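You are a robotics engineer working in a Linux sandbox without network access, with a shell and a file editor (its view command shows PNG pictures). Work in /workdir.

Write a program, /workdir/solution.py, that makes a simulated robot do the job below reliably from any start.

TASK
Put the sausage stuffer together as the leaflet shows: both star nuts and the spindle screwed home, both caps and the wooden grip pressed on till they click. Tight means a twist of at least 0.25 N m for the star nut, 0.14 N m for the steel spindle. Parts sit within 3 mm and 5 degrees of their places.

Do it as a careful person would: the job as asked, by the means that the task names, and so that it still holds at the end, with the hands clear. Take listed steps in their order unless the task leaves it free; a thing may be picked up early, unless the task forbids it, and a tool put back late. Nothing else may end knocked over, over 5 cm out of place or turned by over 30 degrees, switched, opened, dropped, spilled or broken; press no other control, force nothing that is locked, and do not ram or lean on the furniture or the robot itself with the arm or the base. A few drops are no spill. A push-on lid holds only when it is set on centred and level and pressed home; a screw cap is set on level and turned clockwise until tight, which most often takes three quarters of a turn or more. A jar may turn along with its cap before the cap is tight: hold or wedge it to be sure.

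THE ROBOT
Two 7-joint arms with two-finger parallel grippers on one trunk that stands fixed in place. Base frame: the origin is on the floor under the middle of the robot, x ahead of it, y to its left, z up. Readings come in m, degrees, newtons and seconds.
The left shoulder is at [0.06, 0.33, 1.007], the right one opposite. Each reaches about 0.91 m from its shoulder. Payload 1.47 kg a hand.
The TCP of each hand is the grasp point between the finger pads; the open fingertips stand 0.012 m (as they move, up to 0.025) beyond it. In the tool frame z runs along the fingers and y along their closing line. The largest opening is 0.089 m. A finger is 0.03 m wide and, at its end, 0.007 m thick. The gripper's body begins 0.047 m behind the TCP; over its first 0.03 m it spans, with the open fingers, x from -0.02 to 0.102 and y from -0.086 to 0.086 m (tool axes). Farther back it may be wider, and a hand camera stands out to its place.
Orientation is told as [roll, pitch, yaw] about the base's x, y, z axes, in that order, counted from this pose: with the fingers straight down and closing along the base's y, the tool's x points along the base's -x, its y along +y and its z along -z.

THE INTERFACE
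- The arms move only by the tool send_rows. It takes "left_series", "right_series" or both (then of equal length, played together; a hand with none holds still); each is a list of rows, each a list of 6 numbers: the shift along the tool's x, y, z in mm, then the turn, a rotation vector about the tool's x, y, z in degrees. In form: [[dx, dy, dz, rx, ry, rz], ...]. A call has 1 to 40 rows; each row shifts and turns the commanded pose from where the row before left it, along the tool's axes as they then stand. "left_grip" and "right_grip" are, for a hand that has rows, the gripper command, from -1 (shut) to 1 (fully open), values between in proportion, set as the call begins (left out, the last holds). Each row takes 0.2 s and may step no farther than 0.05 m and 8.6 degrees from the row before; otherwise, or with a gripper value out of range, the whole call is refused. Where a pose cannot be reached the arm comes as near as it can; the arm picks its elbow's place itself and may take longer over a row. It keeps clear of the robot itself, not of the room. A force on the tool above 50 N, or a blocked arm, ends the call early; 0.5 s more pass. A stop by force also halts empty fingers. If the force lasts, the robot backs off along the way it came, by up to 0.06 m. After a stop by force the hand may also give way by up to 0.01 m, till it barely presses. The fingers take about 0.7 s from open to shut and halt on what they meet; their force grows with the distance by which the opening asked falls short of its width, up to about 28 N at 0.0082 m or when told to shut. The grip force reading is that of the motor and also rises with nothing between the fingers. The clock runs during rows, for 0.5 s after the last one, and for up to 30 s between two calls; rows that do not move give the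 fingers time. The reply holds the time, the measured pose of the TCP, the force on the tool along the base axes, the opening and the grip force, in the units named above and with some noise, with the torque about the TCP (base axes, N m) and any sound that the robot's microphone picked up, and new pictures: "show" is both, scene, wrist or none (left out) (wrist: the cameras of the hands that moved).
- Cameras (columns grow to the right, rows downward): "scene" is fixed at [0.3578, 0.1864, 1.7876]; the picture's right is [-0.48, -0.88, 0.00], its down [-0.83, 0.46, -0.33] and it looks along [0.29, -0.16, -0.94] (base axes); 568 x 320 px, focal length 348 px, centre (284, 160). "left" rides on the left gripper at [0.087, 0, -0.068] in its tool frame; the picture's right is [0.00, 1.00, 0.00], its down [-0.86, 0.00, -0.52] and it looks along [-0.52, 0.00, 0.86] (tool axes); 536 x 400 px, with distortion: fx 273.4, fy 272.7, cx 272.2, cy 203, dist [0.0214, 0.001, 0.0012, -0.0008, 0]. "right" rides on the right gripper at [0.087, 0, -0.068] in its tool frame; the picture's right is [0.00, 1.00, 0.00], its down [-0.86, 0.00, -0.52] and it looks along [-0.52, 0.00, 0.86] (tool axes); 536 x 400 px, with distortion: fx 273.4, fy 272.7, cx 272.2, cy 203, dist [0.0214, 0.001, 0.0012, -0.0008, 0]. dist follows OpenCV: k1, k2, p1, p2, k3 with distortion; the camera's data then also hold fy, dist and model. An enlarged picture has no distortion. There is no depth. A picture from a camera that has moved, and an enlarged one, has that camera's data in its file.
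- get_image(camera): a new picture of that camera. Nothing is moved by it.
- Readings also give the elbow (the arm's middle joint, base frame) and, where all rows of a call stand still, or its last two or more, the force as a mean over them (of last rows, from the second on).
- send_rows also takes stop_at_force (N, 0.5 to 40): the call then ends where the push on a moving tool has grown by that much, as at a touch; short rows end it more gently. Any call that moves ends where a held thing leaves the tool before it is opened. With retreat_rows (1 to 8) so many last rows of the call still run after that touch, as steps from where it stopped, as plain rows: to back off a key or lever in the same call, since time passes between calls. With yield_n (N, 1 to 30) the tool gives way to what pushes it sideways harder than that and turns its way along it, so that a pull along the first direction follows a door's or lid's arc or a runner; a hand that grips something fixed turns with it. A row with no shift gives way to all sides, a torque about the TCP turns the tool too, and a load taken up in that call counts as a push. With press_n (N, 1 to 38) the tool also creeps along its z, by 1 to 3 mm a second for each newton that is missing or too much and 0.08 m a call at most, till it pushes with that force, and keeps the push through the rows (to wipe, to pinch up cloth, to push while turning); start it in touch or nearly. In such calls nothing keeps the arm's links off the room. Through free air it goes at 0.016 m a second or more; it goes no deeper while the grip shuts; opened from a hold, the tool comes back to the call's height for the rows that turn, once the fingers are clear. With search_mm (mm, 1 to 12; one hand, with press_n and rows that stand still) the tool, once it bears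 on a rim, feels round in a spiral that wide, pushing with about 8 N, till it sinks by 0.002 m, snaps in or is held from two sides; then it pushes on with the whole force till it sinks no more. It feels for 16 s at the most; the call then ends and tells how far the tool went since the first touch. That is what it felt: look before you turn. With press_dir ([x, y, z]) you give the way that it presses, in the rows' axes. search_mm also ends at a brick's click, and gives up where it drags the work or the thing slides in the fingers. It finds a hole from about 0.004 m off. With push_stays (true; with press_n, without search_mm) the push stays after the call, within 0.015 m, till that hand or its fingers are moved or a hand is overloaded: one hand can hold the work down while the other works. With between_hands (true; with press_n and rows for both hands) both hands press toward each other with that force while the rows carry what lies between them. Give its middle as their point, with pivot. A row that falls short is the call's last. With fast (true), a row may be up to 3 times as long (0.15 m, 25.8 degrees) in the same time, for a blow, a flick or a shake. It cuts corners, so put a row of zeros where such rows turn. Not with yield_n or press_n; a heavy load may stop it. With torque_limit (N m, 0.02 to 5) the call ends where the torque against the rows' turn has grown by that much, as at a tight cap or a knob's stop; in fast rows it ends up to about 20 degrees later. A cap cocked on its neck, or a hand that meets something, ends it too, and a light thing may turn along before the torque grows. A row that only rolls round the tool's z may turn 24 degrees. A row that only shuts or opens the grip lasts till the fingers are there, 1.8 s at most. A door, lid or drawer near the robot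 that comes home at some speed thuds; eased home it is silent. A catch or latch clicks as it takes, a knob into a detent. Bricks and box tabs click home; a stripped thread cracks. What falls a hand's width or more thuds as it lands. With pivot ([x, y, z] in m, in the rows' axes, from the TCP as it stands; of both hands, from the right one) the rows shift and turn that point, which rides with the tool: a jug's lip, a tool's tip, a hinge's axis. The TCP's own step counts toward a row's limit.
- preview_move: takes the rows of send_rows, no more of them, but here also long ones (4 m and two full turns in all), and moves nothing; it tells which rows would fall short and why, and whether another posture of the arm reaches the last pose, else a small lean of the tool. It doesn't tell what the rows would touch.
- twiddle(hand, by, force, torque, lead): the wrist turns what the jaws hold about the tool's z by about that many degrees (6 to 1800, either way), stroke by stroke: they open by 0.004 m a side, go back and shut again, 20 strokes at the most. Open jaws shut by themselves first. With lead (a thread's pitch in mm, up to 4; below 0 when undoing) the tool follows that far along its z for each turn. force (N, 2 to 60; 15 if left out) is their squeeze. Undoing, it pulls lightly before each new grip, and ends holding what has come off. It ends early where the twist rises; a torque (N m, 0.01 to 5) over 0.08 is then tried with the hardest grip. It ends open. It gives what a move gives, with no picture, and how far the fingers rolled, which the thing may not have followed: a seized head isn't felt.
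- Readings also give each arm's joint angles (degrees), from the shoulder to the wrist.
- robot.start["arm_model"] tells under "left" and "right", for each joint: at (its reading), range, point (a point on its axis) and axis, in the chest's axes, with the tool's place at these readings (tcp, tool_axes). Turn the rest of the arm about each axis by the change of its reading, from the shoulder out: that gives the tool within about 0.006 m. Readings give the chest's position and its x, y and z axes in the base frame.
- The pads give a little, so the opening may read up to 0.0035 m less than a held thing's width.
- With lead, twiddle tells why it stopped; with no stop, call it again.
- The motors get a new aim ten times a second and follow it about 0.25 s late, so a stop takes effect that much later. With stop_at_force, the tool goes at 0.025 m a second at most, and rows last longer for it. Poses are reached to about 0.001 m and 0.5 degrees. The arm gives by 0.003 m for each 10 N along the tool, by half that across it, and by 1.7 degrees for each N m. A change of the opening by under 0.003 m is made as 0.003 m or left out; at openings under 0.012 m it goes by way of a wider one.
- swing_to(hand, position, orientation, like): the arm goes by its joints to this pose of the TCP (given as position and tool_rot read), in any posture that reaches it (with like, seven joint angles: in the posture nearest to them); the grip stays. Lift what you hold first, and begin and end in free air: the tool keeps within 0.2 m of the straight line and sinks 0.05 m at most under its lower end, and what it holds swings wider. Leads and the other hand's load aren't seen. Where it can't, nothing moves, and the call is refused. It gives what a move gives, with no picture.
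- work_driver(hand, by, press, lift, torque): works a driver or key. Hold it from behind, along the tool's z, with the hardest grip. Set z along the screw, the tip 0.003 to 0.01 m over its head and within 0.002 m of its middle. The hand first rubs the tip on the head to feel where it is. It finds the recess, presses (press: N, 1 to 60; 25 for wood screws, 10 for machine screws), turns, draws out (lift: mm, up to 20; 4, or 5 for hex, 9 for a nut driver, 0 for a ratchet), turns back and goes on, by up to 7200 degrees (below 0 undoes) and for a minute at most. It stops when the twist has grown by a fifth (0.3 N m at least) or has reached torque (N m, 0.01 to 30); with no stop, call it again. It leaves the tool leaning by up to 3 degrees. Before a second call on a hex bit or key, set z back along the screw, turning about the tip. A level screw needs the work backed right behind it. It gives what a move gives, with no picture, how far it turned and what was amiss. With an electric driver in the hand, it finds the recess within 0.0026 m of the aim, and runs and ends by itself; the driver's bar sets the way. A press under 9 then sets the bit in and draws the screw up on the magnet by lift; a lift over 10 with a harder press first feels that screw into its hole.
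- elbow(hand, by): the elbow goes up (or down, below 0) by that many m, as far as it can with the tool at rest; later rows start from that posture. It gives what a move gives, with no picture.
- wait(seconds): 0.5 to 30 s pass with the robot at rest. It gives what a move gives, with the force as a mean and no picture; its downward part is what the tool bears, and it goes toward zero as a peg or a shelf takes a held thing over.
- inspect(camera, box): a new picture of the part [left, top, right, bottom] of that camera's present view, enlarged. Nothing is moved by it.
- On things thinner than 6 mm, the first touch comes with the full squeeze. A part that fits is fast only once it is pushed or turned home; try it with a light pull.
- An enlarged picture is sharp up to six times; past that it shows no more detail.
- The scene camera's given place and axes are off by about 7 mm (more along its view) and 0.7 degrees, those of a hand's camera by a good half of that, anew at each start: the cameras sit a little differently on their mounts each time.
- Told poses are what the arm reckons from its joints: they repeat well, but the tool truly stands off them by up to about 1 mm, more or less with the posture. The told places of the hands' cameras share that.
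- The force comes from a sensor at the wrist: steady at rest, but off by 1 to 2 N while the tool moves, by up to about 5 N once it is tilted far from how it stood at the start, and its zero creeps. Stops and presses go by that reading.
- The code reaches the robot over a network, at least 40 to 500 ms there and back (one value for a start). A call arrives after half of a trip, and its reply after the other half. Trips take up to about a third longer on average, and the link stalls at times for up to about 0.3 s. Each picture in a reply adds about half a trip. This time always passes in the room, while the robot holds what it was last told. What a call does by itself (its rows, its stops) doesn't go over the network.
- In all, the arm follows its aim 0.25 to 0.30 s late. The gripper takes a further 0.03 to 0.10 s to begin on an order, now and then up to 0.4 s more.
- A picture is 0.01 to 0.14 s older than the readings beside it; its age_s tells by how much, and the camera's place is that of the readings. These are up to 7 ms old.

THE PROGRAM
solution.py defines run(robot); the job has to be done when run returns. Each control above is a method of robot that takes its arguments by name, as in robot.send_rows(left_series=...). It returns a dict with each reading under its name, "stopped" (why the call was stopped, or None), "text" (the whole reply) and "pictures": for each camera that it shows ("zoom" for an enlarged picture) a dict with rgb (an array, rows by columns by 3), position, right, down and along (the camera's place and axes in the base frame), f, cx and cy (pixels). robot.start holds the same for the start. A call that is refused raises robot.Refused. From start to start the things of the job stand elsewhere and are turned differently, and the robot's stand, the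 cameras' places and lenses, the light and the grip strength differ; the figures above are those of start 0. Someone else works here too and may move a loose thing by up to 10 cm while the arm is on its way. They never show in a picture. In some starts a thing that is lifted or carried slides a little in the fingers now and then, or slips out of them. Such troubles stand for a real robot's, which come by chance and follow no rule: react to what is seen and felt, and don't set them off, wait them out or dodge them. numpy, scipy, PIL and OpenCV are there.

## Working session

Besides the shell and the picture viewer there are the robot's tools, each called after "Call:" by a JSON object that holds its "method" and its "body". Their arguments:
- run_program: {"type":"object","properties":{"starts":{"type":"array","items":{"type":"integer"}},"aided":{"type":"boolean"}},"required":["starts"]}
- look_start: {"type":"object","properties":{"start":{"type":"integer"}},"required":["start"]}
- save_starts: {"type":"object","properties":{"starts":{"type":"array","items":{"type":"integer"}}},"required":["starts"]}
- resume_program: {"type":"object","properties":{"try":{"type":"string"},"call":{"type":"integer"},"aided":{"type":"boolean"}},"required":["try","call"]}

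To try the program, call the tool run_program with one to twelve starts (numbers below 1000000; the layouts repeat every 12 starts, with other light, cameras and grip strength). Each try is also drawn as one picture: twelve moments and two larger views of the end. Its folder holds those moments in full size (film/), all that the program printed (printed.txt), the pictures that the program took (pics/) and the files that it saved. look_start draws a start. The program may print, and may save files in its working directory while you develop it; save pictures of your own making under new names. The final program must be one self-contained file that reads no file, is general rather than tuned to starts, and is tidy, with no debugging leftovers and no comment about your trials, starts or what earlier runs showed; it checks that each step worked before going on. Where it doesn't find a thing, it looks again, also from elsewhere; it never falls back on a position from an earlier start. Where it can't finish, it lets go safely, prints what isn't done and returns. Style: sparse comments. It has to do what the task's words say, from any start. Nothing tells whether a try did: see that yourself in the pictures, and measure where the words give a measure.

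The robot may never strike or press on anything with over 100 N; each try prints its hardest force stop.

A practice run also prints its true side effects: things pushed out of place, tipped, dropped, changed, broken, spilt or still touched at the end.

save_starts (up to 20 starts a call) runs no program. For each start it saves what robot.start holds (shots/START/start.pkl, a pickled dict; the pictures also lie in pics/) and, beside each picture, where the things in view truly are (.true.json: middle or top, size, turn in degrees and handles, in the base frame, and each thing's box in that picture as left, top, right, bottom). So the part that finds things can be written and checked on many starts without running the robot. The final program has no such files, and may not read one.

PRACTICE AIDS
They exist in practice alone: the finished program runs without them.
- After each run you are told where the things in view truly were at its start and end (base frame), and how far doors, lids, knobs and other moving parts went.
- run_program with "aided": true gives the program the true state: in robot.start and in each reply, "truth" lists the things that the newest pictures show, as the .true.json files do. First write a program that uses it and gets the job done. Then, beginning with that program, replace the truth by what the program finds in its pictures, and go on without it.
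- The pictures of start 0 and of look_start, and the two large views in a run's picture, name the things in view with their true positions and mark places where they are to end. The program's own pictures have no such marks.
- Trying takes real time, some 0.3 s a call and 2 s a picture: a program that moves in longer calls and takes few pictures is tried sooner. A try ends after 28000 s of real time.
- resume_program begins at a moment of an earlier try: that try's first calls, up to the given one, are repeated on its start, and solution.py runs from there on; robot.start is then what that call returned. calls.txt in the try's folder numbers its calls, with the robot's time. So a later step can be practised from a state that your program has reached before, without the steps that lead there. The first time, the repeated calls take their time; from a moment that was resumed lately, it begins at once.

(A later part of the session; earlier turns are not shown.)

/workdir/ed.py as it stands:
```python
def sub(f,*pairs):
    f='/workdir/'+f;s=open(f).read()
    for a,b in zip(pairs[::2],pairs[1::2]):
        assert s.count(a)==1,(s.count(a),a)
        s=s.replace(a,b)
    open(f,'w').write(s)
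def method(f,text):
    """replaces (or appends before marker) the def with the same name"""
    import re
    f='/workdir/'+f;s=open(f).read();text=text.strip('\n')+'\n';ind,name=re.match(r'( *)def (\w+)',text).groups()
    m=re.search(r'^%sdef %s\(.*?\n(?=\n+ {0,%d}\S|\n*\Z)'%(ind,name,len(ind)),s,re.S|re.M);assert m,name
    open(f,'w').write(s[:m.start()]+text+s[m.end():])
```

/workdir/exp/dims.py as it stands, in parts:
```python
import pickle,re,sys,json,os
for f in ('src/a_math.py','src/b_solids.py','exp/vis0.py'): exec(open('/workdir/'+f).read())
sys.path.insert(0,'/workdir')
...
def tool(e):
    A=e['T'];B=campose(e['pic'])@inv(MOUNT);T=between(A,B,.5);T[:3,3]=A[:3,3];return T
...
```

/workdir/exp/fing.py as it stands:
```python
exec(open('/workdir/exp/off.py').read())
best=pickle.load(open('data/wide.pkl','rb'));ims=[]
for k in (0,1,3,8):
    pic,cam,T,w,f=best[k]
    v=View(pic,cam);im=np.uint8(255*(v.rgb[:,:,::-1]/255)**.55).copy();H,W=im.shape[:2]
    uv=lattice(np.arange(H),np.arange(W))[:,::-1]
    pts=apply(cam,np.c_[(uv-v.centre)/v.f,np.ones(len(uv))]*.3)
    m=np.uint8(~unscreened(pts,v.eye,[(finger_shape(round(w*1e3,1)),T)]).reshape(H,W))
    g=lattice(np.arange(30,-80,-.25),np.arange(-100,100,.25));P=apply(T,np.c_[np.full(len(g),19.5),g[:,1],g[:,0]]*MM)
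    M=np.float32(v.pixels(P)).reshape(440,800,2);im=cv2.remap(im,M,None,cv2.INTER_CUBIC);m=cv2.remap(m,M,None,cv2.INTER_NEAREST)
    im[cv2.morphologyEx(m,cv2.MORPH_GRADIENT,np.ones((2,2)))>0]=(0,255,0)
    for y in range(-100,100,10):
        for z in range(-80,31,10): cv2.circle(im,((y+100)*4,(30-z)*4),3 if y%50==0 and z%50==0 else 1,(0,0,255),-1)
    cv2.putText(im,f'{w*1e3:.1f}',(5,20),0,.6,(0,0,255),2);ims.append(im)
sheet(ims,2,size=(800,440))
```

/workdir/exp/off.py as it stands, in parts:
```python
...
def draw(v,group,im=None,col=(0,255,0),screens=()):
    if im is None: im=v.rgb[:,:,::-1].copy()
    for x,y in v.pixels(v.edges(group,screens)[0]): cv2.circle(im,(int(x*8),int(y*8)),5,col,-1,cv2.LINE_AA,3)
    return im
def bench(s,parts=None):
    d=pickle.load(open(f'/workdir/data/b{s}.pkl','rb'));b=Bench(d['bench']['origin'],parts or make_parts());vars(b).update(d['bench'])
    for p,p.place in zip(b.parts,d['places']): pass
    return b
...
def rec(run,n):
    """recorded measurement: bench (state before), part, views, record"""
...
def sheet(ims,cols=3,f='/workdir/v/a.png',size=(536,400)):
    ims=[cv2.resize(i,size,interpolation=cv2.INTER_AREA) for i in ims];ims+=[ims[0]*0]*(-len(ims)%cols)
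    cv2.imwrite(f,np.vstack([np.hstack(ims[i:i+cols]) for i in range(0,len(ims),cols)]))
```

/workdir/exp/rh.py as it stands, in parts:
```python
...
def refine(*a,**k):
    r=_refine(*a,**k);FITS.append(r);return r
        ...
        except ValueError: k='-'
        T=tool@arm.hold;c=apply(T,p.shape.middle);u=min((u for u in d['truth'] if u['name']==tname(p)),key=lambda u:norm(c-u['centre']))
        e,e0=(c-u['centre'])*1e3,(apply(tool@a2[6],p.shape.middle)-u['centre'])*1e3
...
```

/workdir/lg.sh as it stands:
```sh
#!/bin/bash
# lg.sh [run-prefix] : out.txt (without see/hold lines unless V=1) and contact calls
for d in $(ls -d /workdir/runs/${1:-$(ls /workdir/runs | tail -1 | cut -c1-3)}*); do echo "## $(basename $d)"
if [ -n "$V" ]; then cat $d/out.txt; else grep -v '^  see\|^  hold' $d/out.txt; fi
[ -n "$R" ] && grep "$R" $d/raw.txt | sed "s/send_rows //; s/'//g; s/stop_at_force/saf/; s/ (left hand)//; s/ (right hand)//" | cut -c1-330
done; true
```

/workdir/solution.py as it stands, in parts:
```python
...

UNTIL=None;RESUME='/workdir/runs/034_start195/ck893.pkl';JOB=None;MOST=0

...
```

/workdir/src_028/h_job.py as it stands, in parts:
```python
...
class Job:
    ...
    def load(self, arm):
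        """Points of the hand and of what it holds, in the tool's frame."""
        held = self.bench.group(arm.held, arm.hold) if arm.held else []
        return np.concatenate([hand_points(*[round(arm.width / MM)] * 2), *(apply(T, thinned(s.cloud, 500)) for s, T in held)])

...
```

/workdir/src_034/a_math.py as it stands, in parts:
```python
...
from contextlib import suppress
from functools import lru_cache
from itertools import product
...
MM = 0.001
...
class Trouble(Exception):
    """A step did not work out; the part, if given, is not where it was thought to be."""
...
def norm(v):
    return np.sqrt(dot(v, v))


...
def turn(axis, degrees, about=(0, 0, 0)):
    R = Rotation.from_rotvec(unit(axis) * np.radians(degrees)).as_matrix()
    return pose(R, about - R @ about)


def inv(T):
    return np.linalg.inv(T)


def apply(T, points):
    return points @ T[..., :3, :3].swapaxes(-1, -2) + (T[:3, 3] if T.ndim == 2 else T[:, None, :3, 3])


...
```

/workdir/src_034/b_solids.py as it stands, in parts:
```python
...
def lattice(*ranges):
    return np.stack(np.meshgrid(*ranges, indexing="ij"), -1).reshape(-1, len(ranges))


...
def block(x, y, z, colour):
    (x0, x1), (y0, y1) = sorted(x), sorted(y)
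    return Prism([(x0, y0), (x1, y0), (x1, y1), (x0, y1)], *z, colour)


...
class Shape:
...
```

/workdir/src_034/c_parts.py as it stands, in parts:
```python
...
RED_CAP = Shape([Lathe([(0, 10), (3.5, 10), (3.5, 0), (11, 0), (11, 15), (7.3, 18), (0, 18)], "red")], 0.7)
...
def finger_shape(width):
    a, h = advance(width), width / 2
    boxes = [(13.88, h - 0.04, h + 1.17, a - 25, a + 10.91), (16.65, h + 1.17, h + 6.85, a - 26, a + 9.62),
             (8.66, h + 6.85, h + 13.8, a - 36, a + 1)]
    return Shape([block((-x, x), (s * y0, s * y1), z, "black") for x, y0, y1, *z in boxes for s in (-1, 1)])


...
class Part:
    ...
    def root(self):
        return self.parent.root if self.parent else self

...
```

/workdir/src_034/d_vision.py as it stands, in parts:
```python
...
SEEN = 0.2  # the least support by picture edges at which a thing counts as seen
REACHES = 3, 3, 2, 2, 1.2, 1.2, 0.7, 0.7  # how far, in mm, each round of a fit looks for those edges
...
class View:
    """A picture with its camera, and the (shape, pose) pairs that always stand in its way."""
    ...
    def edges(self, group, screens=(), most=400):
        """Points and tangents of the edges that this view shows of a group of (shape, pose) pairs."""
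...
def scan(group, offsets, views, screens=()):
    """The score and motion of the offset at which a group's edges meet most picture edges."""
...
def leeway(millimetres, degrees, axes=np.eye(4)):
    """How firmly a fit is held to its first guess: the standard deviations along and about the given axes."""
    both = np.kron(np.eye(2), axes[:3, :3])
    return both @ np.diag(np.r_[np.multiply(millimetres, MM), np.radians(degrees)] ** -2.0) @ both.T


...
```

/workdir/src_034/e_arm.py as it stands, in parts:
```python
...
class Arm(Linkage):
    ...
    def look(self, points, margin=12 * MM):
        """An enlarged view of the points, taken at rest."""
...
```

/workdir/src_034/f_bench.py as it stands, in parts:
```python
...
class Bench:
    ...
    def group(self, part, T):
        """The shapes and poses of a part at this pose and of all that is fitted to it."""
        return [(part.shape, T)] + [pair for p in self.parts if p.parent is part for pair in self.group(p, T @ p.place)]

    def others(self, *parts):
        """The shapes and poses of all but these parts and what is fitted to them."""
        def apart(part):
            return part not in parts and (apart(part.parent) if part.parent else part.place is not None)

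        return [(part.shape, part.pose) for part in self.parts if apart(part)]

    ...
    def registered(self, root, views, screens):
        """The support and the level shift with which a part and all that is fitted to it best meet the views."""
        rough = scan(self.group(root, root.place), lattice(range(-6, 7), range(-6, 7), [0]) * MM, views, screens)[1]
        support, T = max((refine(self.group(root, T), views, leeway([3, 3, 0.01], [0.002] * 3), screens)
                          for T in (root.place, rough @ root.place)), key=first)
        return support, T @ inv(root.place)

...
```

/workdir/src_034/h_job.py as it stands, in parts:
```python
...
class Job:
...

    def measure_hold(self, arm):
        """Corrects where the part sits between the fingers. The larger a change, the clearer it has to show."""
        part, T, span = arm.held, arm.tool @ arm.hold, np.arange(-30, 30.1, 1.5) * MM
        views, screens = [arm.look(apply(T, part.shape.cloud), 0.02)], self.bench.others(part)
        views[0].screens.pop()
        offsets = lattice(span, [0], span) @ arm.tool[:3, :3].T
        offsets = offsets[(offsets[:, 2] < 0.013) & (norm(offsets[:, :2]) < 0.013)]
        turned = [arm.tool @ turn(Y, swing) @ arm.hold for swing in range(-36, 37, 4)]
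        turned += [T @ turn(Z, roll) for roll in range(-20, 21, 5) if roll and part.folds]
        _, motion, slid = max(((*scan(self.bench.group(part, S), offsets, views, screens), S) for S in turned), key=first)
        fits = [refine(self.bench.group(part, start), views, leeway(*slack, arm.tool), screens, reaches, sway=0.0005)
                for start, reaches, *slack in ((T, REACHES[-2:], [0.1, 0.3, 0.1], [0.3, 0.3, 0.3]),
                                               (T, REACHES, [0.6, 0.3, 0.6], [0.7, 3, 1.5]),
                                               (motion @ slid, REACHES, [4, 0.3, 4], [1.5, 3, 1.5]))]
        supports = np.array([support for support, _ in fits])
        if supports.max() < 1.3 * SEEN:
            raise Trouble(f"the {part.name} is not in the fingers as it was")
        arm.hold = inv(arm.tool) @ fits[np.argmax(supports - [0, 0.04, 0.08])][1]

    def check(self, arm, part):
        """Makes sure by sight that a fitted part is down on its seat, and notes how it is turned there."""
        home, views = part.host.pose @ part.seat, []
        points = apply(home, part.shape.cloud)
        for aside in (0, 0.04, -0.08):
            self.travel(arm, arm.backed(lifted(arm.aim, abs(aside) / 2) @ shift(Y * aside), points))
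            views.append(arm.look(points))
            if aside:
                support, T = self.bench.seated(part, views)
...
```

View /workdir/v/a.png

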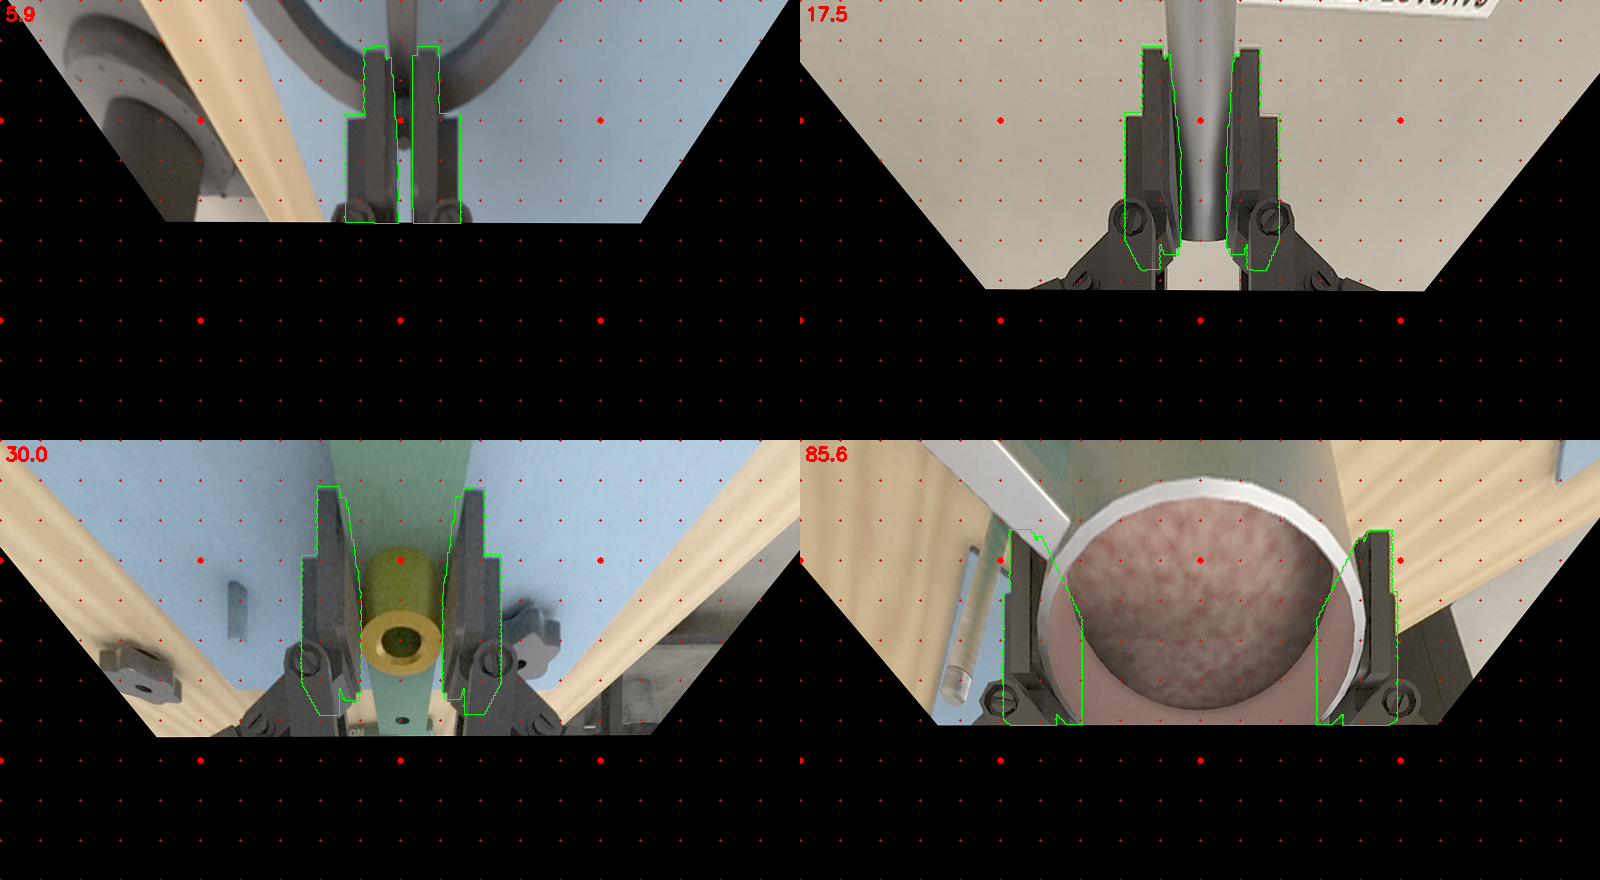

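```bash
cd /workdir && export OMP_NUM_THREADS=1 OPENBLAS_NUM_THREADS=1 && python3 - <<'E'
from ed import *
sub('src/c_parts.py',"""             (8.66, h + 6.85, h + 13.8, a - 36, a + 1)]
    return Shape([block((-x, x), (s * y0, s * y1), z, "black") for x, y0, y1, *z in boxes for s in (-1, 1)])""",
"""             (8.66, h + 6.85, h + 13.8, a - 36, a + 1), (19.5, h + 4, h + 15, a - 44, a - 32),
             (19.5, h + 4, h + 26, -60, a - 44), (27, 0, 55, -80, -47)]
    return Shape([block((-x, x), (s * y0, s * y1), z, "black") for x, y0, y1, *z in boxes for s in (-1, 1)], 5)""")
E
cat >> exp/fing.py <<'E'
for n,f in ((105,976),(111,1046)):
    b,p,vs,d=rec('034_start195',n)
    v=vs[0];a=d['after']['arms'][0];tool=a[3];f=f'runs/034_start195/pics/{f+2}_zoom.json'
    j=json.load(open(f));rgb=cv2.imread(f[:-4]+'png')[:,:,::-1].copy()
    w=View(dict(rgb=rgb,f=j.get('f',j.get('fx')),cx=j['cx'],cy=j['cy']),v.camera,v.screens+[(RED_CAP,tool@a[6])],v.gains)
    sp=b.parts[10];root=b.parts[0]
    print('covers',len(w.edges([(sp.shape,sp.pose)],b.others(p))[0]),'whole',b.registered(root,[w],b.others(root,p))[0])
    ims.append(draw(w,b.group(root,root.place)))
sheet(ims[1:3]+ims[4:],2,size=(700,420))
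E
python3 exp/fing.py
```

```text
covers 9 whole 0.30897805930068917
covers 9 whole 0.43628221596727135
```

View /workdir/v/a.png

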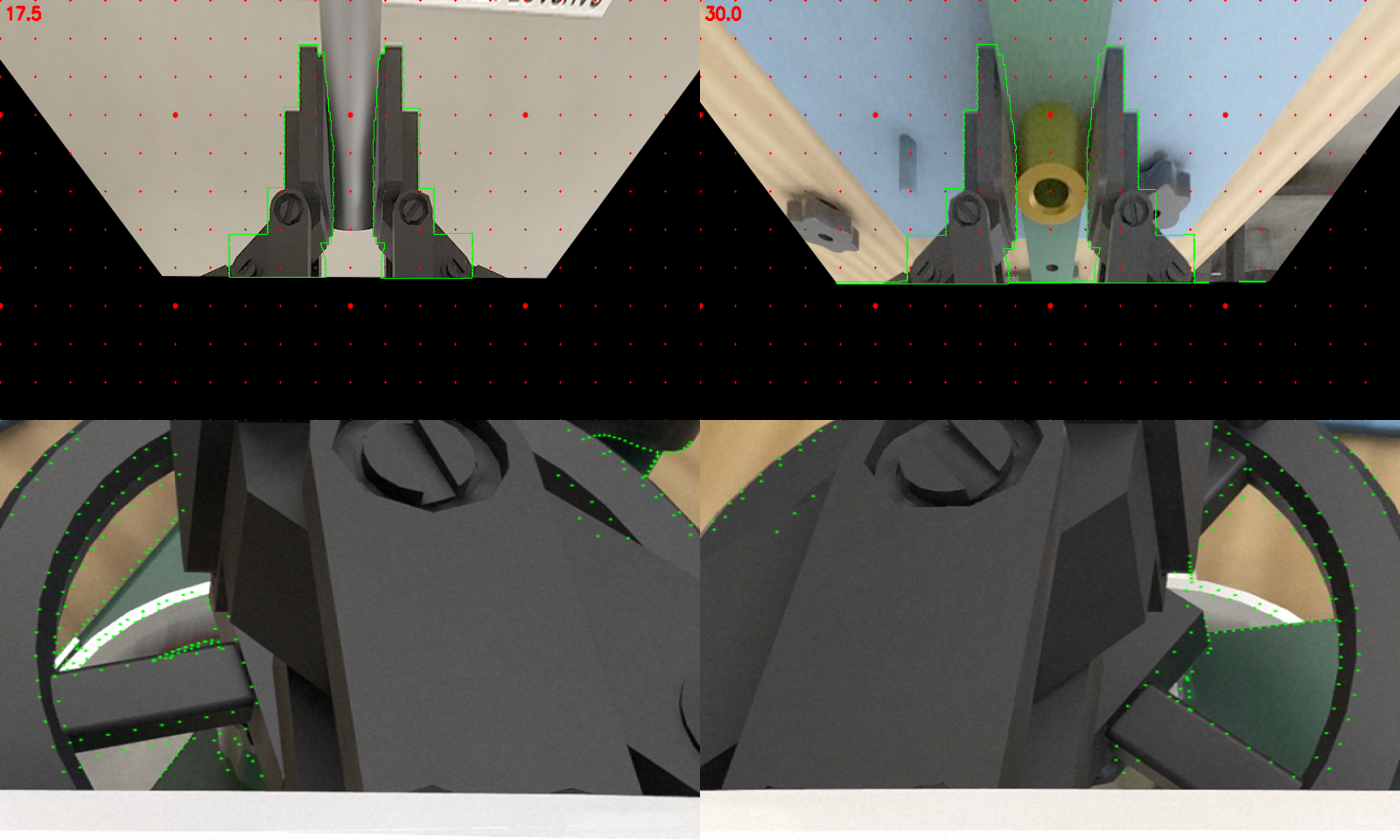

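```bash
cd /workdir && python3 - <<'E'
import glob,re,numpy as np,collections
D=collections.defaultdict(list)
for f in sorted(glob.glob('runs/02[6-9]*/out.txt')+glob.glob('runs/03*/out.txt')):
    n=None
    for l in open(f):
        m=re.match(r'== ck \d+ insert (.*) \[',l)
        if m: n=m[1]
        m=re.match(r' lower calls \d+ (\d+) off \[(.*)\]',l)
        if m: v=np.array(m[2].split(),float);D[n].append((round(float(np.hypot(*v[:2])),1),int(m[1]),f[5:8]+f[14:17]))
for n,v in D.items(): print(n,len(v),sorted(v)[-5:], 'calls',sorted(x[1] for x in v)[-6:])
E
cat exp/dry.py; cat exp/mc.py
```

```text
canister 35 [(1.3, 1, '027134'), (1.3, 22, '031168'), (1.4, 1, '029162'), (1.7, 1, '027132'), (1.8, 8, '031170')] calls [1, 1, 1, 2, 8, 22]
nozzle 36 [(1.4, 12, '034203'), (1.6, 1, '029164'), (1.7, 7, '029159'), (1.9, 46, '031176'), (2.7, 47, '031171')] calls [12, 18, 20, 22, 46, 47]
vent cap 34 [(0.9, 1, '028151'), (0.9, 1, '029162'), (0.9, 1, '031168'), (1.0, 1, '034194'), (2.0, 1, '027133')] calls [1, 1, 1, 1, 1, 1]
piston 34 [(0.8, 1, '034192'), (0.9, 1, '027138'), (0.9, 1, '034199'), (0.9, 3, '031175'), (1.0, 1, '032181')] calls [1, 1, 1, 1, 1, 3]
tube 68 [(2.5, 5, '034192'), (2.7, 5, '034194'), (3.1, 30, '028154'), (6.6, 1, '032186'), (8.4, 12, '034192')] calls [5, 6, 7, 12, 27, 30]
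crossbar 31 [(0.9, 34, '032186'), (1.0, 3, '032190'), (1.1, 10, '028151'), (1.5, 6, '028152'), (1.9, 18, '027135')] calls [10, 14, 15, 18, 18, 34]
star nut 69 [(1.4, 1, '032181'), (2.2, 1, '027134'), (3.0, 26, '027135'), (3.3, 6, '028149'), (3.3, 26, '027135')] calls [1, 1, 1, 6, 26, 26]
spindle 26 [(1.2, 1, '029166'), (1.3, 1, '032184'), (1.3, 1, '032185'), (1.6, 1, '032186'), (1.9, 3, '029167')] calls [1, 1, 3, 3, 3, 44]
handwheel 26 [(0.7, 1, '027134'), (0.7, 1, '031175'), (0.8, 1, '029159'), (0.9, 1, '029167'), (1.1, 1, '034194')] calls [1, 3, 3, 4, 8, 22]
red cap 26 [(0.5, 1, '034194'), (0.8, 1, '031176'), (2.3, 4, '027132'), (3.3, 30, '029159'), (11.7, 22, '029159')] calls [1, 2, 3, 4, 22, 30]
wooden grip 24 [(0.9, 1, '029167'), (0.9, 1, '034200'), (1.0, 1, '029166'), (1.3, 1, '027133'), (1.4, 2, '028149')] calls [1, 1, 1, 1, 2, 6]
"""kinematic dry run: dry.py layout[:seed] ...   (seed: one loose thing is moved by up to 10 cm)"""
exec(open('/workdir/exp/off.py').read())
import traceback
cv2.setNumThreads(1)
LOG=[];S=dict(rows=0)
def note(t):
    if t not in LOG[-2:]: LOG.append(t)
def run_(a,path,opening=None,**o):
    if opening is not None: a.width=opening if opening else (S['w']*MM if a.room else 0)
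    if not len(path): return None
    ps=np.array([a.aim,*path]);k=3 if o.get('fast') else 1
    assert all(gap(A,B)[0]<=.05*k and gap(A,B)[1]<=8.6*k for A,B in zip(ps,ps[1:])),'row too long'
    S['rows']+=len(path)+3.5
    if opening is None and S.get('strokes',0)<6:
        q=a.follow(a.q,path);fn=[f.name for f in traceback.extract_stack() if f.filename.endswith('h_job.py')][-1]
        if q is None:
            c,q,_=a.solve(np.array(path));note(f'!SHORT({fn}{"" if np.isfinite(c).all() else " far"})');q=q[np.isfinite(c)]
        if len(q): a.q=q[-1]
        if J.bench.boards:
            pl=Planner(J.bench,a.held,S.get('part') if a.room or fn in('straddle','rise','push_home') else None);d=pl.sunk(pl.heights,apply(np.array(path),hand_points(*[round(a.width/MM)]*2))).max()
            if d>0: note(f'!HIT({fn} {d*1e3:.0f})')
    a.aim=a.tool=path[-1]
    if o.get('torque_limit') and not a.held:
        S['strokes']=S.get('strokes',0)+1
        if S['part'].place[2,3]-S['part'].seats[0][2,3]<1e-5: note(f"x{S.pop('strokes')}");return 'torque'
def call_(a,c,position,orientation,like):
    a.aim=a.tool=pose(Rotation.from_euler('xyz',orientation,degrees=True).as_matrix()@DOWN,position);a.q=np.radians(like)*a.signs;note('swing');return dict(stopped=None)
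Arm.run,Arm.call,Arm.settle=run_,call_,lambda a:None
Arm.look=lambda *a:0;Job.measure=Job.measure_hold=Job.check=lambda *a:None
Job.holds_fast=Job.tighten=lambda *a:True
Job.press=lambda j,a,t:(setattr(a,"clicked",True),30)[1]
Job.lower=lambda j,a,T,short:a.move(lifted(T,short-2.5*MM)@inv(a.hold))
Job.survey=lambda j:setattr(j,'surveys',1)
def wrap(cls,name,f):
    old=getattr(cls,name);setattr(cls,name,lambda *a,**k:f(old,*a,**k))
def tilt(T): return f'{angle(T[:3,2],-Z):.0f}'
def _h(old,j,p,m):
    if m.arm: S['w']=m.grasps.width;S['part']=p;note(f'{m.arm.side[0]}{m.cost:.1f} t{tilt(p.pose@m.grasp)}'+(f' w{m.grasps.width:.0f}s{gap(m.grasp,m.hold)[1]:.0f}' if m.grasps.costs.min()>5 else ''))
    return old(j,p,m)
def _f(old,j,p):
    t=time.time();LOG.append('|'+p.name[:4])
    try: old(j,p)
    except Trouble as e:
        note(f'!!{e}');a=j.active
        if not p.parent: p.parent,p.place=p.host,[s for s in p.seats if not any(o.parent and o.name==p.name and gap(o.place,s)[0]<.02 for o in j.parts)][0]
        if a: a.take(None);a.room=None
    if time.time()-t>25: note(f'({time.time()-t:.0f}s)')
def _s(old,j,a,T):
    note('set'+tilt(T@inv(a.hold)));j.travel(a,lifted(T,.015)@inv(a.hold));a.move(T@inv(a.hold));a.held.place=T;j.release(a)
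wrap(Job,'hover',_h);wrap(Job,'fit',_f);wrap(Job,'insert',lambda old,j,a,*x:(note('in'+tilt(a.aim)),old(j,a,*x)));wrap(Job,'set_down',_s)
def job(s):
    global J
    class R: start=pickle.load(open(f'/workdir/shots/{s}/start.pkl','rb'));Refused=KeyError
    J=Job(R);J.bench=bench(s,J.parts);J.bench.misses=[];J.bench.snags=[];J.arms=[a for a in J.arms if norm((a.shoulder-J.bench.origin[:3,3])[:2])<.8]
    for a in J.arms: a.aim=a.tool=a.rest;a.q=a.solve(a.rest)[1][0]
    return J
if __name__=='__main__':
  for arg in sys.argv[1:]:
    s=int(arg.split(':')[0]);job(s);LOG.clear();S['rows']=0;t=time.time()
    J.assemble();print(arg,*LOG,f"|| sim {S['rows']*.2:.0f}s cpu {time.time()-t:.0f}s",flush=True)
"""mc.py from to : one part is moved or dropped somewhere; does the plan get it home?"""
ARGS=__import__('sys').argv[1:];__name__='x';exec(open('/workdir/exp/dry.py').read())
Job.screw=lambda j,p:None
def setup(seed):
    rng=np.random.default_rng(seed);s=int(rng.integers(12));job(s);i=int(rng.integers(1,14));p=J.parts[i];b=J.bench
    for q in J.parts[1:i]: q.parent,q.place=q.host,[s for s in q.seats if not any(o.parent and o.name==q.name and gap(o.place,s)[0]<.02 for o in J.parts)][0]
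    drop=rng.random()<.6 and i!=1;pl=Planner(b,p);start=apply(p.pose,p.shape.middle)
    for k in range(200):
        if drop:
            p.upset=True;rests=p.tilts+p.tumbled*(rng.random()<.3);tilt=max(rests) if rng.random()<.6 else rng.choice(rests)
            spot=start+(p.host.pose[:3,3]-start)*rng.random()+level(rng.random()*360)*rng.random()*(.15 if 60<tilt<120 else .06)
            T=turn(Z,rng.random()*360)@turn(Y,tilt)@turn(Z,rng.random()*360*all(g.round for g in p.grasps)*(tilt!=171)*(p.name!='star nut'))
            T=shift((spot-apply(T,p.shape.middle))*[1,1,0])@T
        else: T=shift(level(rng.random()*360)*rng.uniform(.06,.1))@p.pose
        if p.name=='spindle' and T[2,2]>.9: return None
        T=lifted(T,b.floor[b.cells(apply(T,p.shape.middle))]-apply(T,p.shape.cloud)[:,2].min());T=b.settled(p.shape,T,b.bed)
        pts=apply(T,p.shape.cloud);c=b.cells(pts)
        if not b.barred[c].any() and (pl.heights[c]<b.bed[c]+2*MM).all() and not (T[2,2]>.9 and T[2,2]<.999 and p.name in('tube','vent cap','wooden grip')): break
    else: return None
    p.place=T;LOG.clear();return s,p,drop
if ARGS and ARGS[0]!='lib':
  for seed in (range(int(ARGS[0]),int(ARGS[1])) if len(ARGS)==2 else map(int,ARGS[0].split(','))):
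    r=setup(seed)
    if not r: continue
    s,p,drop=r;T=p.pose;t=time.time()
    try: J.fit(p)
    except Exception as e: note('!!!'+repr(e))
    print(seed,f'L{s}','drop' if drop else 'move',(apply(J.bench.back@T,p.shape.middle)*1e3).round(0),f'tilt {angle(T[:3,2],Z):.0f} to {heading((J.bench.back@T)[:3,2]):.0f}',*LOG,f'{time.time()-t:.0f}s',flush=True)
```

```bash
cd /workdir && V=1 ./lg.sh 032_start186 | grep -B7 -A6 "lower calls.* 1 off \[ *-\?[4-6]\|lower calls.* 1 off \[.*  *-\?[4-6]\.[0-9] .*\]" | cut -c1-170 | head -40; V=1 ./lg.sh 034_start194 | grep -B7 -A2 "lower calls [0-9]* 5 " | cut -c1-150;  V=1 ./lg.sh 034_start194 | grep -B4 -A6 TROUBLE | cut -c1-150
```

```text
 pick tube right cost 3.3 tilt 40 call 358
  see tube r47 0.74 0.58 [-0.1  0.3 -0. ] err [-0.   0.4 -0.1] tilt 0.1/0 yaw 11.1/-90
  hold r48 0.66 w18.2 [ 0.1 -0.  -0. ] [ 0.   0.2 -0. ] err [-0.1 -0.3 -0.3] tilt 0.1/0 yaw 11.3/-90
  hold r49 0.77 w18.2 [ 0.4 -0.2 -0.1] [-0.  0.  0.] err [ 0.1 -0.1 -0.6] tilt 0.1/0 yaw 114.5/13
  hold r50 0.74 w18.2 [-0.2  0.1  0.3] [ 0.1  0.1 -0.1] err [ 0.2  1.1 -0.1] tilt 0.2/0 yaw 114.6/13
  see base r51 0.67 0.67 [-0.  0.  0.] err [-0.2 -0.5 -0.7] tilt 0.0/0 yaw 9.6/9
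== ck 385 insert tube [858s]
 lower calls 385 1 off [ -4.1  -5.2 227.7]
TROUBLE the tube slipped out of the fingers read:817 < run:844 < move:857 < lower:1725 < insert:1768 < fit:1850
== ck 386 trouble [865s]
 let_go 386 2 
mount right [ 2.   4.6 -1.4] [-3.9 -1.8  2.9] 0.91
mount left [ 0.3 -3.4  0.6] [-4.9 -2.1  2.1] 0.85
survey r52 missing [] off []
 pick tube right cost 3.2 tilt 40 call 296
  see tube r43 0.77 0.74 [ 0.1 -0.  -0. ] 
  hold r44 0.74 w17.5 [ 0.1  0.  -0.3] [ 0.1  0.3 -0.1] 
  hold r45 0.73 w17.5 [-0.  -0.1 -0.2] [-0.   1.3  0.2] 
  hold r46 0.83 w17.5 [-0.2  0.  -0.2] [-0.   0.1  0. ] 
  see base r47 0.65 0.65 [-0.2 -0.1  0. ] 
== ck 324 insert tube [596s]
 lower calls 324 5 off [ 2.7 -0.   0.9]
 over tube r48 views 2 sup 0.72 dz -0.1 
== ck 337 fit crossbar [621s]
 screw 552 178 
 over star nut r71 views 2 sup 0.53 dz 0.0 
== ck 736 fit spindle [1545s]
  see spindle r72 0.31 0.15 [0. 0. 0.] 
TROUBLE the spindle is not where it was measure:1597 < approach:1566 < examine:1575 < fit:1873
== ck 744 trouble [1561s]
 let_go 744 1 
mount right [ 2.   3.  -0.8] [-10.4   2.6   3.7] 0.92
mount left [ 0.4 -2.5 -4. ] [-5.3 -2.4 -1. ] 0.89
survey r73 missing [] off []
== ck 783 fit spindle [1610s]
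```

```bash
cd /workdir && export OMP_NUM_THREADS=1 OPENBLAS_NUM_THREADS=1 && python3 - <<'E'
from ed import *
method('src/h_job.py','''
    def measure_hold(self, arm):
        """Corrects where the part sits between the fingers. The larger a change, the clearer it has to show."""
        part, T, span = arm.held, arm.tool @ arm.hold, np.arange(-30, 30.1, 1.5) * MM
        view, screens = arm.look(apply(T, part.shape.cloud), 0.02), self.bench.others(part)
        view.screens.pop()
        group = partial(self.bench.group, part)
        expected = len(view.edges(group(T), screens, 1000)[0]) + 1

        def merit(support, S):
            return (support - SEEN) * min(len(view.edges(group(S), screens, 1000)[0]) / (0.8 * expected), 1)

        offsets = lattice(span, [0], span) @ arm.tool[:3, :3].T
        offsets = offsets[(offsets[:, 2] < 0.013) & (norm(offsets[:, :2]) < 0.013)]
        turned = [arm.tool @ turn(Y, swing) @ arm.hold for swing in range(-36, 37, 4)]
        turned += [T @ turn(Z, roll) for roll in range(-20, 21, 5) if roll and part.folds]
        scans = [(score, motion @ S) for S in turned for score, motion in [scan(group(S), offsets, [view], screens)]]
        slid = max(scans, key=lambda trial: merit(*trial))[1]
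        fits = [refine(group(start), [view], leeway(*slack, arm.tool), screens, reaches, sway=0.0005)
                for start, reaches, *slack in ((T, REACHES[-2:], [0.1, 0.3, 0.1], [0.3, 0.3, 0.3]),
                                               (T, REACHES, [0.6, 0.3, 0.6], [0.7, 3, 1.5]),
                                               (slid, REACHES, [4, 0.3, 4], [1.5, 3, 1.5]))]
        if max(map(first, fits)) < 1.3 * SEEN:
            raise Trouble(f"the {part.name} is not in the fingers as it was")
        best = np.argmax([merit(*fit) - 0.04 * rank for rank, fit in enumerate(fits)])
        arm.hold = inv(arm.tool) @ fits[best][1]
''')
sub('src/a_math.py','from functools import lru_cache','from functools import lru_cache, partial')
sub('exp/rh.py',"key=lambda u:norm(c-u['centre']))","key=lambda u:norm(c-u['centre']),default=dict(centre=apply(tool@d['hold'],p.shape.middle),tilt=-1))")
E
python3 exp/rh.py tube 034_start192; (python3 exp/rh.py all 031 032 > v/rh1.txt &) ; python3 exp/rh.py all 034 029 > v/rh2.txt; wc -l v/rh?.txt
```

```text
* 034192/r041 tube 2 [0.14 0.22 0.65] old [ -7.7 -12.5  -1.2] new [ 1.3  1.9 -0.1] tilt 14.8 0.6 / -1
  034192/r042 tube 0 [0.71 0.71 0.5 ] old [-0.1  0.1  0.5] new [16.1 -1.1  5.4] tilt 0.0 14.3 / -1
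  034192/r043 tube 0 [0.66 0.67 0.51] old [ 0.7 -0.6  0.3] new [16.2 -1.4  5. ] tilt 1.1 14.8 / -1
* 034192/r055 tube 2 [0.29 0.4  0.65] old [ 9.3 -1.7  0.2] new [ 9.3 -1.7  0.2] tilt 7.5 7.5 / -1
  034192/r056 tube 0 [0.69 0.69 0.64] old [-0.  0. -0.] new [-0.  0. -0.] tilt 0.3 0.2 / -1
  034192/r057 tube 0 [0.66 0.67 0.67] old [ 0.1 -0.  -0. ] new [-0.  0. -0.] tilt 0.3 0.2 / -1
* 034192/r062 tube 0 [0.75 0.78 0.78] old [ 0.1 -0.1  0.2] new [ 0.1 -0.  -0. ] tilt 0.3 0.3 / -1
  034192/r063 tube 0 [0.74 0.74 0.74] old [-0.   0.  -0.1] new [-0.   0.1 -0.2] tilt 0.1 0.1 / -1
  034192/r064 tube 0 [0.74 0.75 0.75] old [ 0.  -0.1 -0.2] new [-0.  -0.  -0.1] tilt 0.1 0.1 / -1
  492 v/rh1.txt
  497 v/rh2.txt
  989 total
```

```bash
cd /workdir && sleep 20; python3 - <<'E'
import re,numpy as np
n=0
for l in open('v/rh1.txt').readlines()+open('v/rh2.txt').readlines():
    m=re.search(r'old \[(.*?)\] new \[(.*?)\]',l)
    o,w=(np.array(x.split(),float) for x in m.groups());n+=1
    if np.linalg.norm(o-w)>1.2 or ' T [' in l: print(l.rstrip()[:150])
print(n)
E
```

```text
  031168/r006 cani 0 [0.48 0.49 0.51] old [-0.2 -0.1  1.9] new [-0.4  0.   0. ] tilt 0.3 0.1 / 0
  031168/r008 cani 0 [0.47 0.49 0.48] old [-0.4  0.1  2.1] new [-0.5  0.2  0.4] tilt 0.4 0.2 / 0
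* 031168/r025 vent 2 [0.53 0.57 0.63] old [ 0.5 -0.4  0.1] new [-0.8 -0.7 -2.6] tilt 0.5 0.9 / 0
  031168/r026 vent 0 [0.59 0.62 0.62] old [ 0.7 -0.5  0.2] new [ 0.2  0.5 -2.1] tilt 0.4 1.6 / 0
  031168/r027 vent 0 [0.57 0.59 0.36] old [ 0.4 -0.7  0.1] new [-0.2  0.3 -2.1] tilt 0.1 1.2 / 0
  031170/r006 cani 0 [0.54 0.54 0.54] old [-1.3  0.1  2.3] new [-1.5  0.3  0.8] tilt 0.1 0.1 / 0
* 031170/r024 vent 2 [0.15 0.59 0.64] old [ 0.8 -0.1  0.2] new [ 0.1 -0.8 -1. ] tilt 0.5 0.5 / 0
  031171/r017 nozz 2 [0.28 0.37 0.63] old [-0.9  0.1 -3.1] new [-0.1  0.1  3.2] tilt 14.0 24.3 / 49
  031171/r022 nozz 2 [0.17 0.27 0.46] old [ 0.8 -2.6 -3. ] new [ 0.8 -2.3 -1.4] tilt 24.4 18.8 / 83
  031171/r023 nozz 2 [0.38 0.5  0.69] old [-1.3  0.4 -3.8] new [-0.3  0.1 -1.2] tilt 9.1 16.5 / 80
  031176/r013 nozz 0 [0.57 0.55 0.6 ] old [ 0.1 -0.7  1.8] new [-0.3 -0.3  0.6] tilt 3.0 1.1 / 0
  031176/r015 nozz 0 [0.58 0.61 0.59] old [ 0.3 -1.3  2.4] new [ 0.1 -0.9  1.2] tilt 1.9 3.9 / 2
  031176/r016 nozz 1 [0.51 0.6  0.63] old [ 0.1 -1.5  3.2] new [ 0.  -1.   1.5] tilt 2.8 3.1 / 0
* 031176/r033 vent 2 [0.6  0.64 0.7 ] old [0.4 0.5 0.2] new [-0.6  0.7 -0.8] tilt 0.3 0.4 / 0
  031176/r094 spin 0 [0.6  0.63 0.61] old [-0.9  3.5 -3. ] new [-1.   2.5 -2.2] tilt 0.3 1.0 / 2
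  032184/r085 spin 0 [0.56 0.58 0.56] old [ 2.3  1.4 -2.9] new [0.6 0.1 2.7] tilt 1.4 0.2 / 0
  032184/r086 spin 0 [0.59 0.61 0.6 ] old [ 1.9  0.9 -2.7] new [ 0.5 -0.5  3. ] tilt 0.1 1.3 / 1
* 032186/r041 tube 2 [0.45 0.47 0.67] old [ 0.2  0.1 25.1] new [-0.2 -0.1 -1. ] tilt 0.1 0.1 / 0
  032186/r062 cros 1 [0.19 0.72 0.37] old [3.1 4.  2.9] new [ 0.4  0.7 -0.6] tilt 1.4 7.4 / 8
  032186/r084 spin 0 [0.5  0.51 0.56] old [-0.4  2.4 -1.9] new [0.1 0.3 2.4] tilt 1.3 0.4 / 0
  032186/r085 spin 0 [0.54 0.55 0.59] old [-0.7  2.  -2. ] new [-0.3  0.1  2.2] tilt 0.1 1.1 / 1
* 034192/r041 tube 2 [0.14 0.22 0.65] old [ -7.7 -12.5  -1.2] new [ 1.3  1.9 -0.1] tilt 14.8 0.6 / -1
  034192/r042 tube 0 [0.71 0.71 0.5 ] old [-0.1  0.1  0.5] new [16.1 -1.1  5.4] tilt 0.0 14.3 / -1
  034192/r043 tube 0 [0.66 0.67 0.51] old [ 0.7 -0.6  0.3] new [16.2 -1.4  5. ] tilt 1.1 14.8 / -1
  034194/r006 cani 0 [0.5  0.5  0.49] old [ 0.1 -0.3 -1.2] new [-0.1 -0.4  0.4] tilt 0.7 0.2 / -1
  034200/r079 spin 0 [0.57 0.56 0.56] old [-0.2  2.  -4. ] new [-0.2  0.   0. ] tilt 1.4 0.3 / -1
  034200/r080 spin 0 [0.58 0.57 0.64] old [-0.1  0.1  0. ] new [ 0.2 -1.9  4.1] tilt 0.3 1.1 / -1
  029159/r101 red  2 [0.01 0.01 0.43] old [  3.8 -11.6  19.2] new [ 2.2 -6.7 16.4] tilt 25.4 33.0 / 0
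  029159/r111 red  2 [0.01 0.21 0.41] old [-3.2 14.9 17.4] new [-3.3 16.5 19.9] tilt 24.5 32.2 / 0
* 029162/r023 vent 2 [0.57 0.64 0.7 ] old [ 0.6 -1.   0.2] new [-0.5 -1.1 -1.6] tilt 0.3 0.8 / 0
  029162/r024 vent 0 [0.62 0.63 0.64] old [ 0.2 -1.  -0.4] new [-0.8 -1.1 -2.1] tilt 0.2 1.0 / 0
  029162/r025 vent 0 [0.71 0.71 0.72] old [-0.2 -0.6  0. ] new [-1.1 -0.6 -1.3] tilt 0.3 1.0 / 0
  029164/r005 cani 2 [0.11 0.12 0.27] old [-9.1  8.8 16. ] new [-6.7  5.2 -5. ] tilt 0.2 23.4 / 13
  029164/r043 tube 2 [0.37 0.59 0.69] old [0.4 1.1 2.9] new [-0.3  1.1  0.1] tilt 0.4 0.7 / 0
  029164/r044 tube 0 [0.61 0.62 0.61] old [1.3 0.3 1.4] new [ 0.3  0.2 -0.5] tilt 0.5 0.4 / 0
  029166/r005 cani 2 [0.08 0.09 0.41] old [-4.1  1.8 16. ] new [-4.4  2.2  0.1] tilt 0.2 32.8 / 29
  029166/r085 spin 0 [0.54 0.49 0.57] old [ 1.3  1.3 -3.5] new [ 0.9 -1.4  0.2] tilt 2.4 0.2 / 1
  029167/r042 tube 0 [0.69 0.71 0.72] old [ 0.   0.2 -0.8] new [0.9 0.4 0.2] tilt 0.3 0.1 / 0
  029167/r043 tube 0 [0.65 0.66 0.68] old [ 0.7  0.6 -1.2] new [ 1.6  0.9 -0.1] tilt 0.5 0.1 / 0
  029167/r049 tube 0 [0.74 0.78 0.79] old [ 1.1 -0.3 -0.3] new [ 1.9 -0.2  0.7] tilt 0.3 0.2 / 0
  029167/r050 tube 0 [0.75 0.77 0.78] old [ 0.6 -0.4 -0.9] new [ 1.5 -0.4  0.2] tilt 0.4 0.3 / 0
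* 029167/r062 star 2 [0.38 0.65 0.71] old [ 0.6  0.  -1.3] new [-0.1 -0.5 -2.2] tilt 1.3 0.7 / 0
* 029167/r111 red  2 [0.21 0.34 0.45] old [ 0.2 -0.1 -0.5] new [-1.  -0.  -1.9] tilt 5.5 4.3 / 0
998
```

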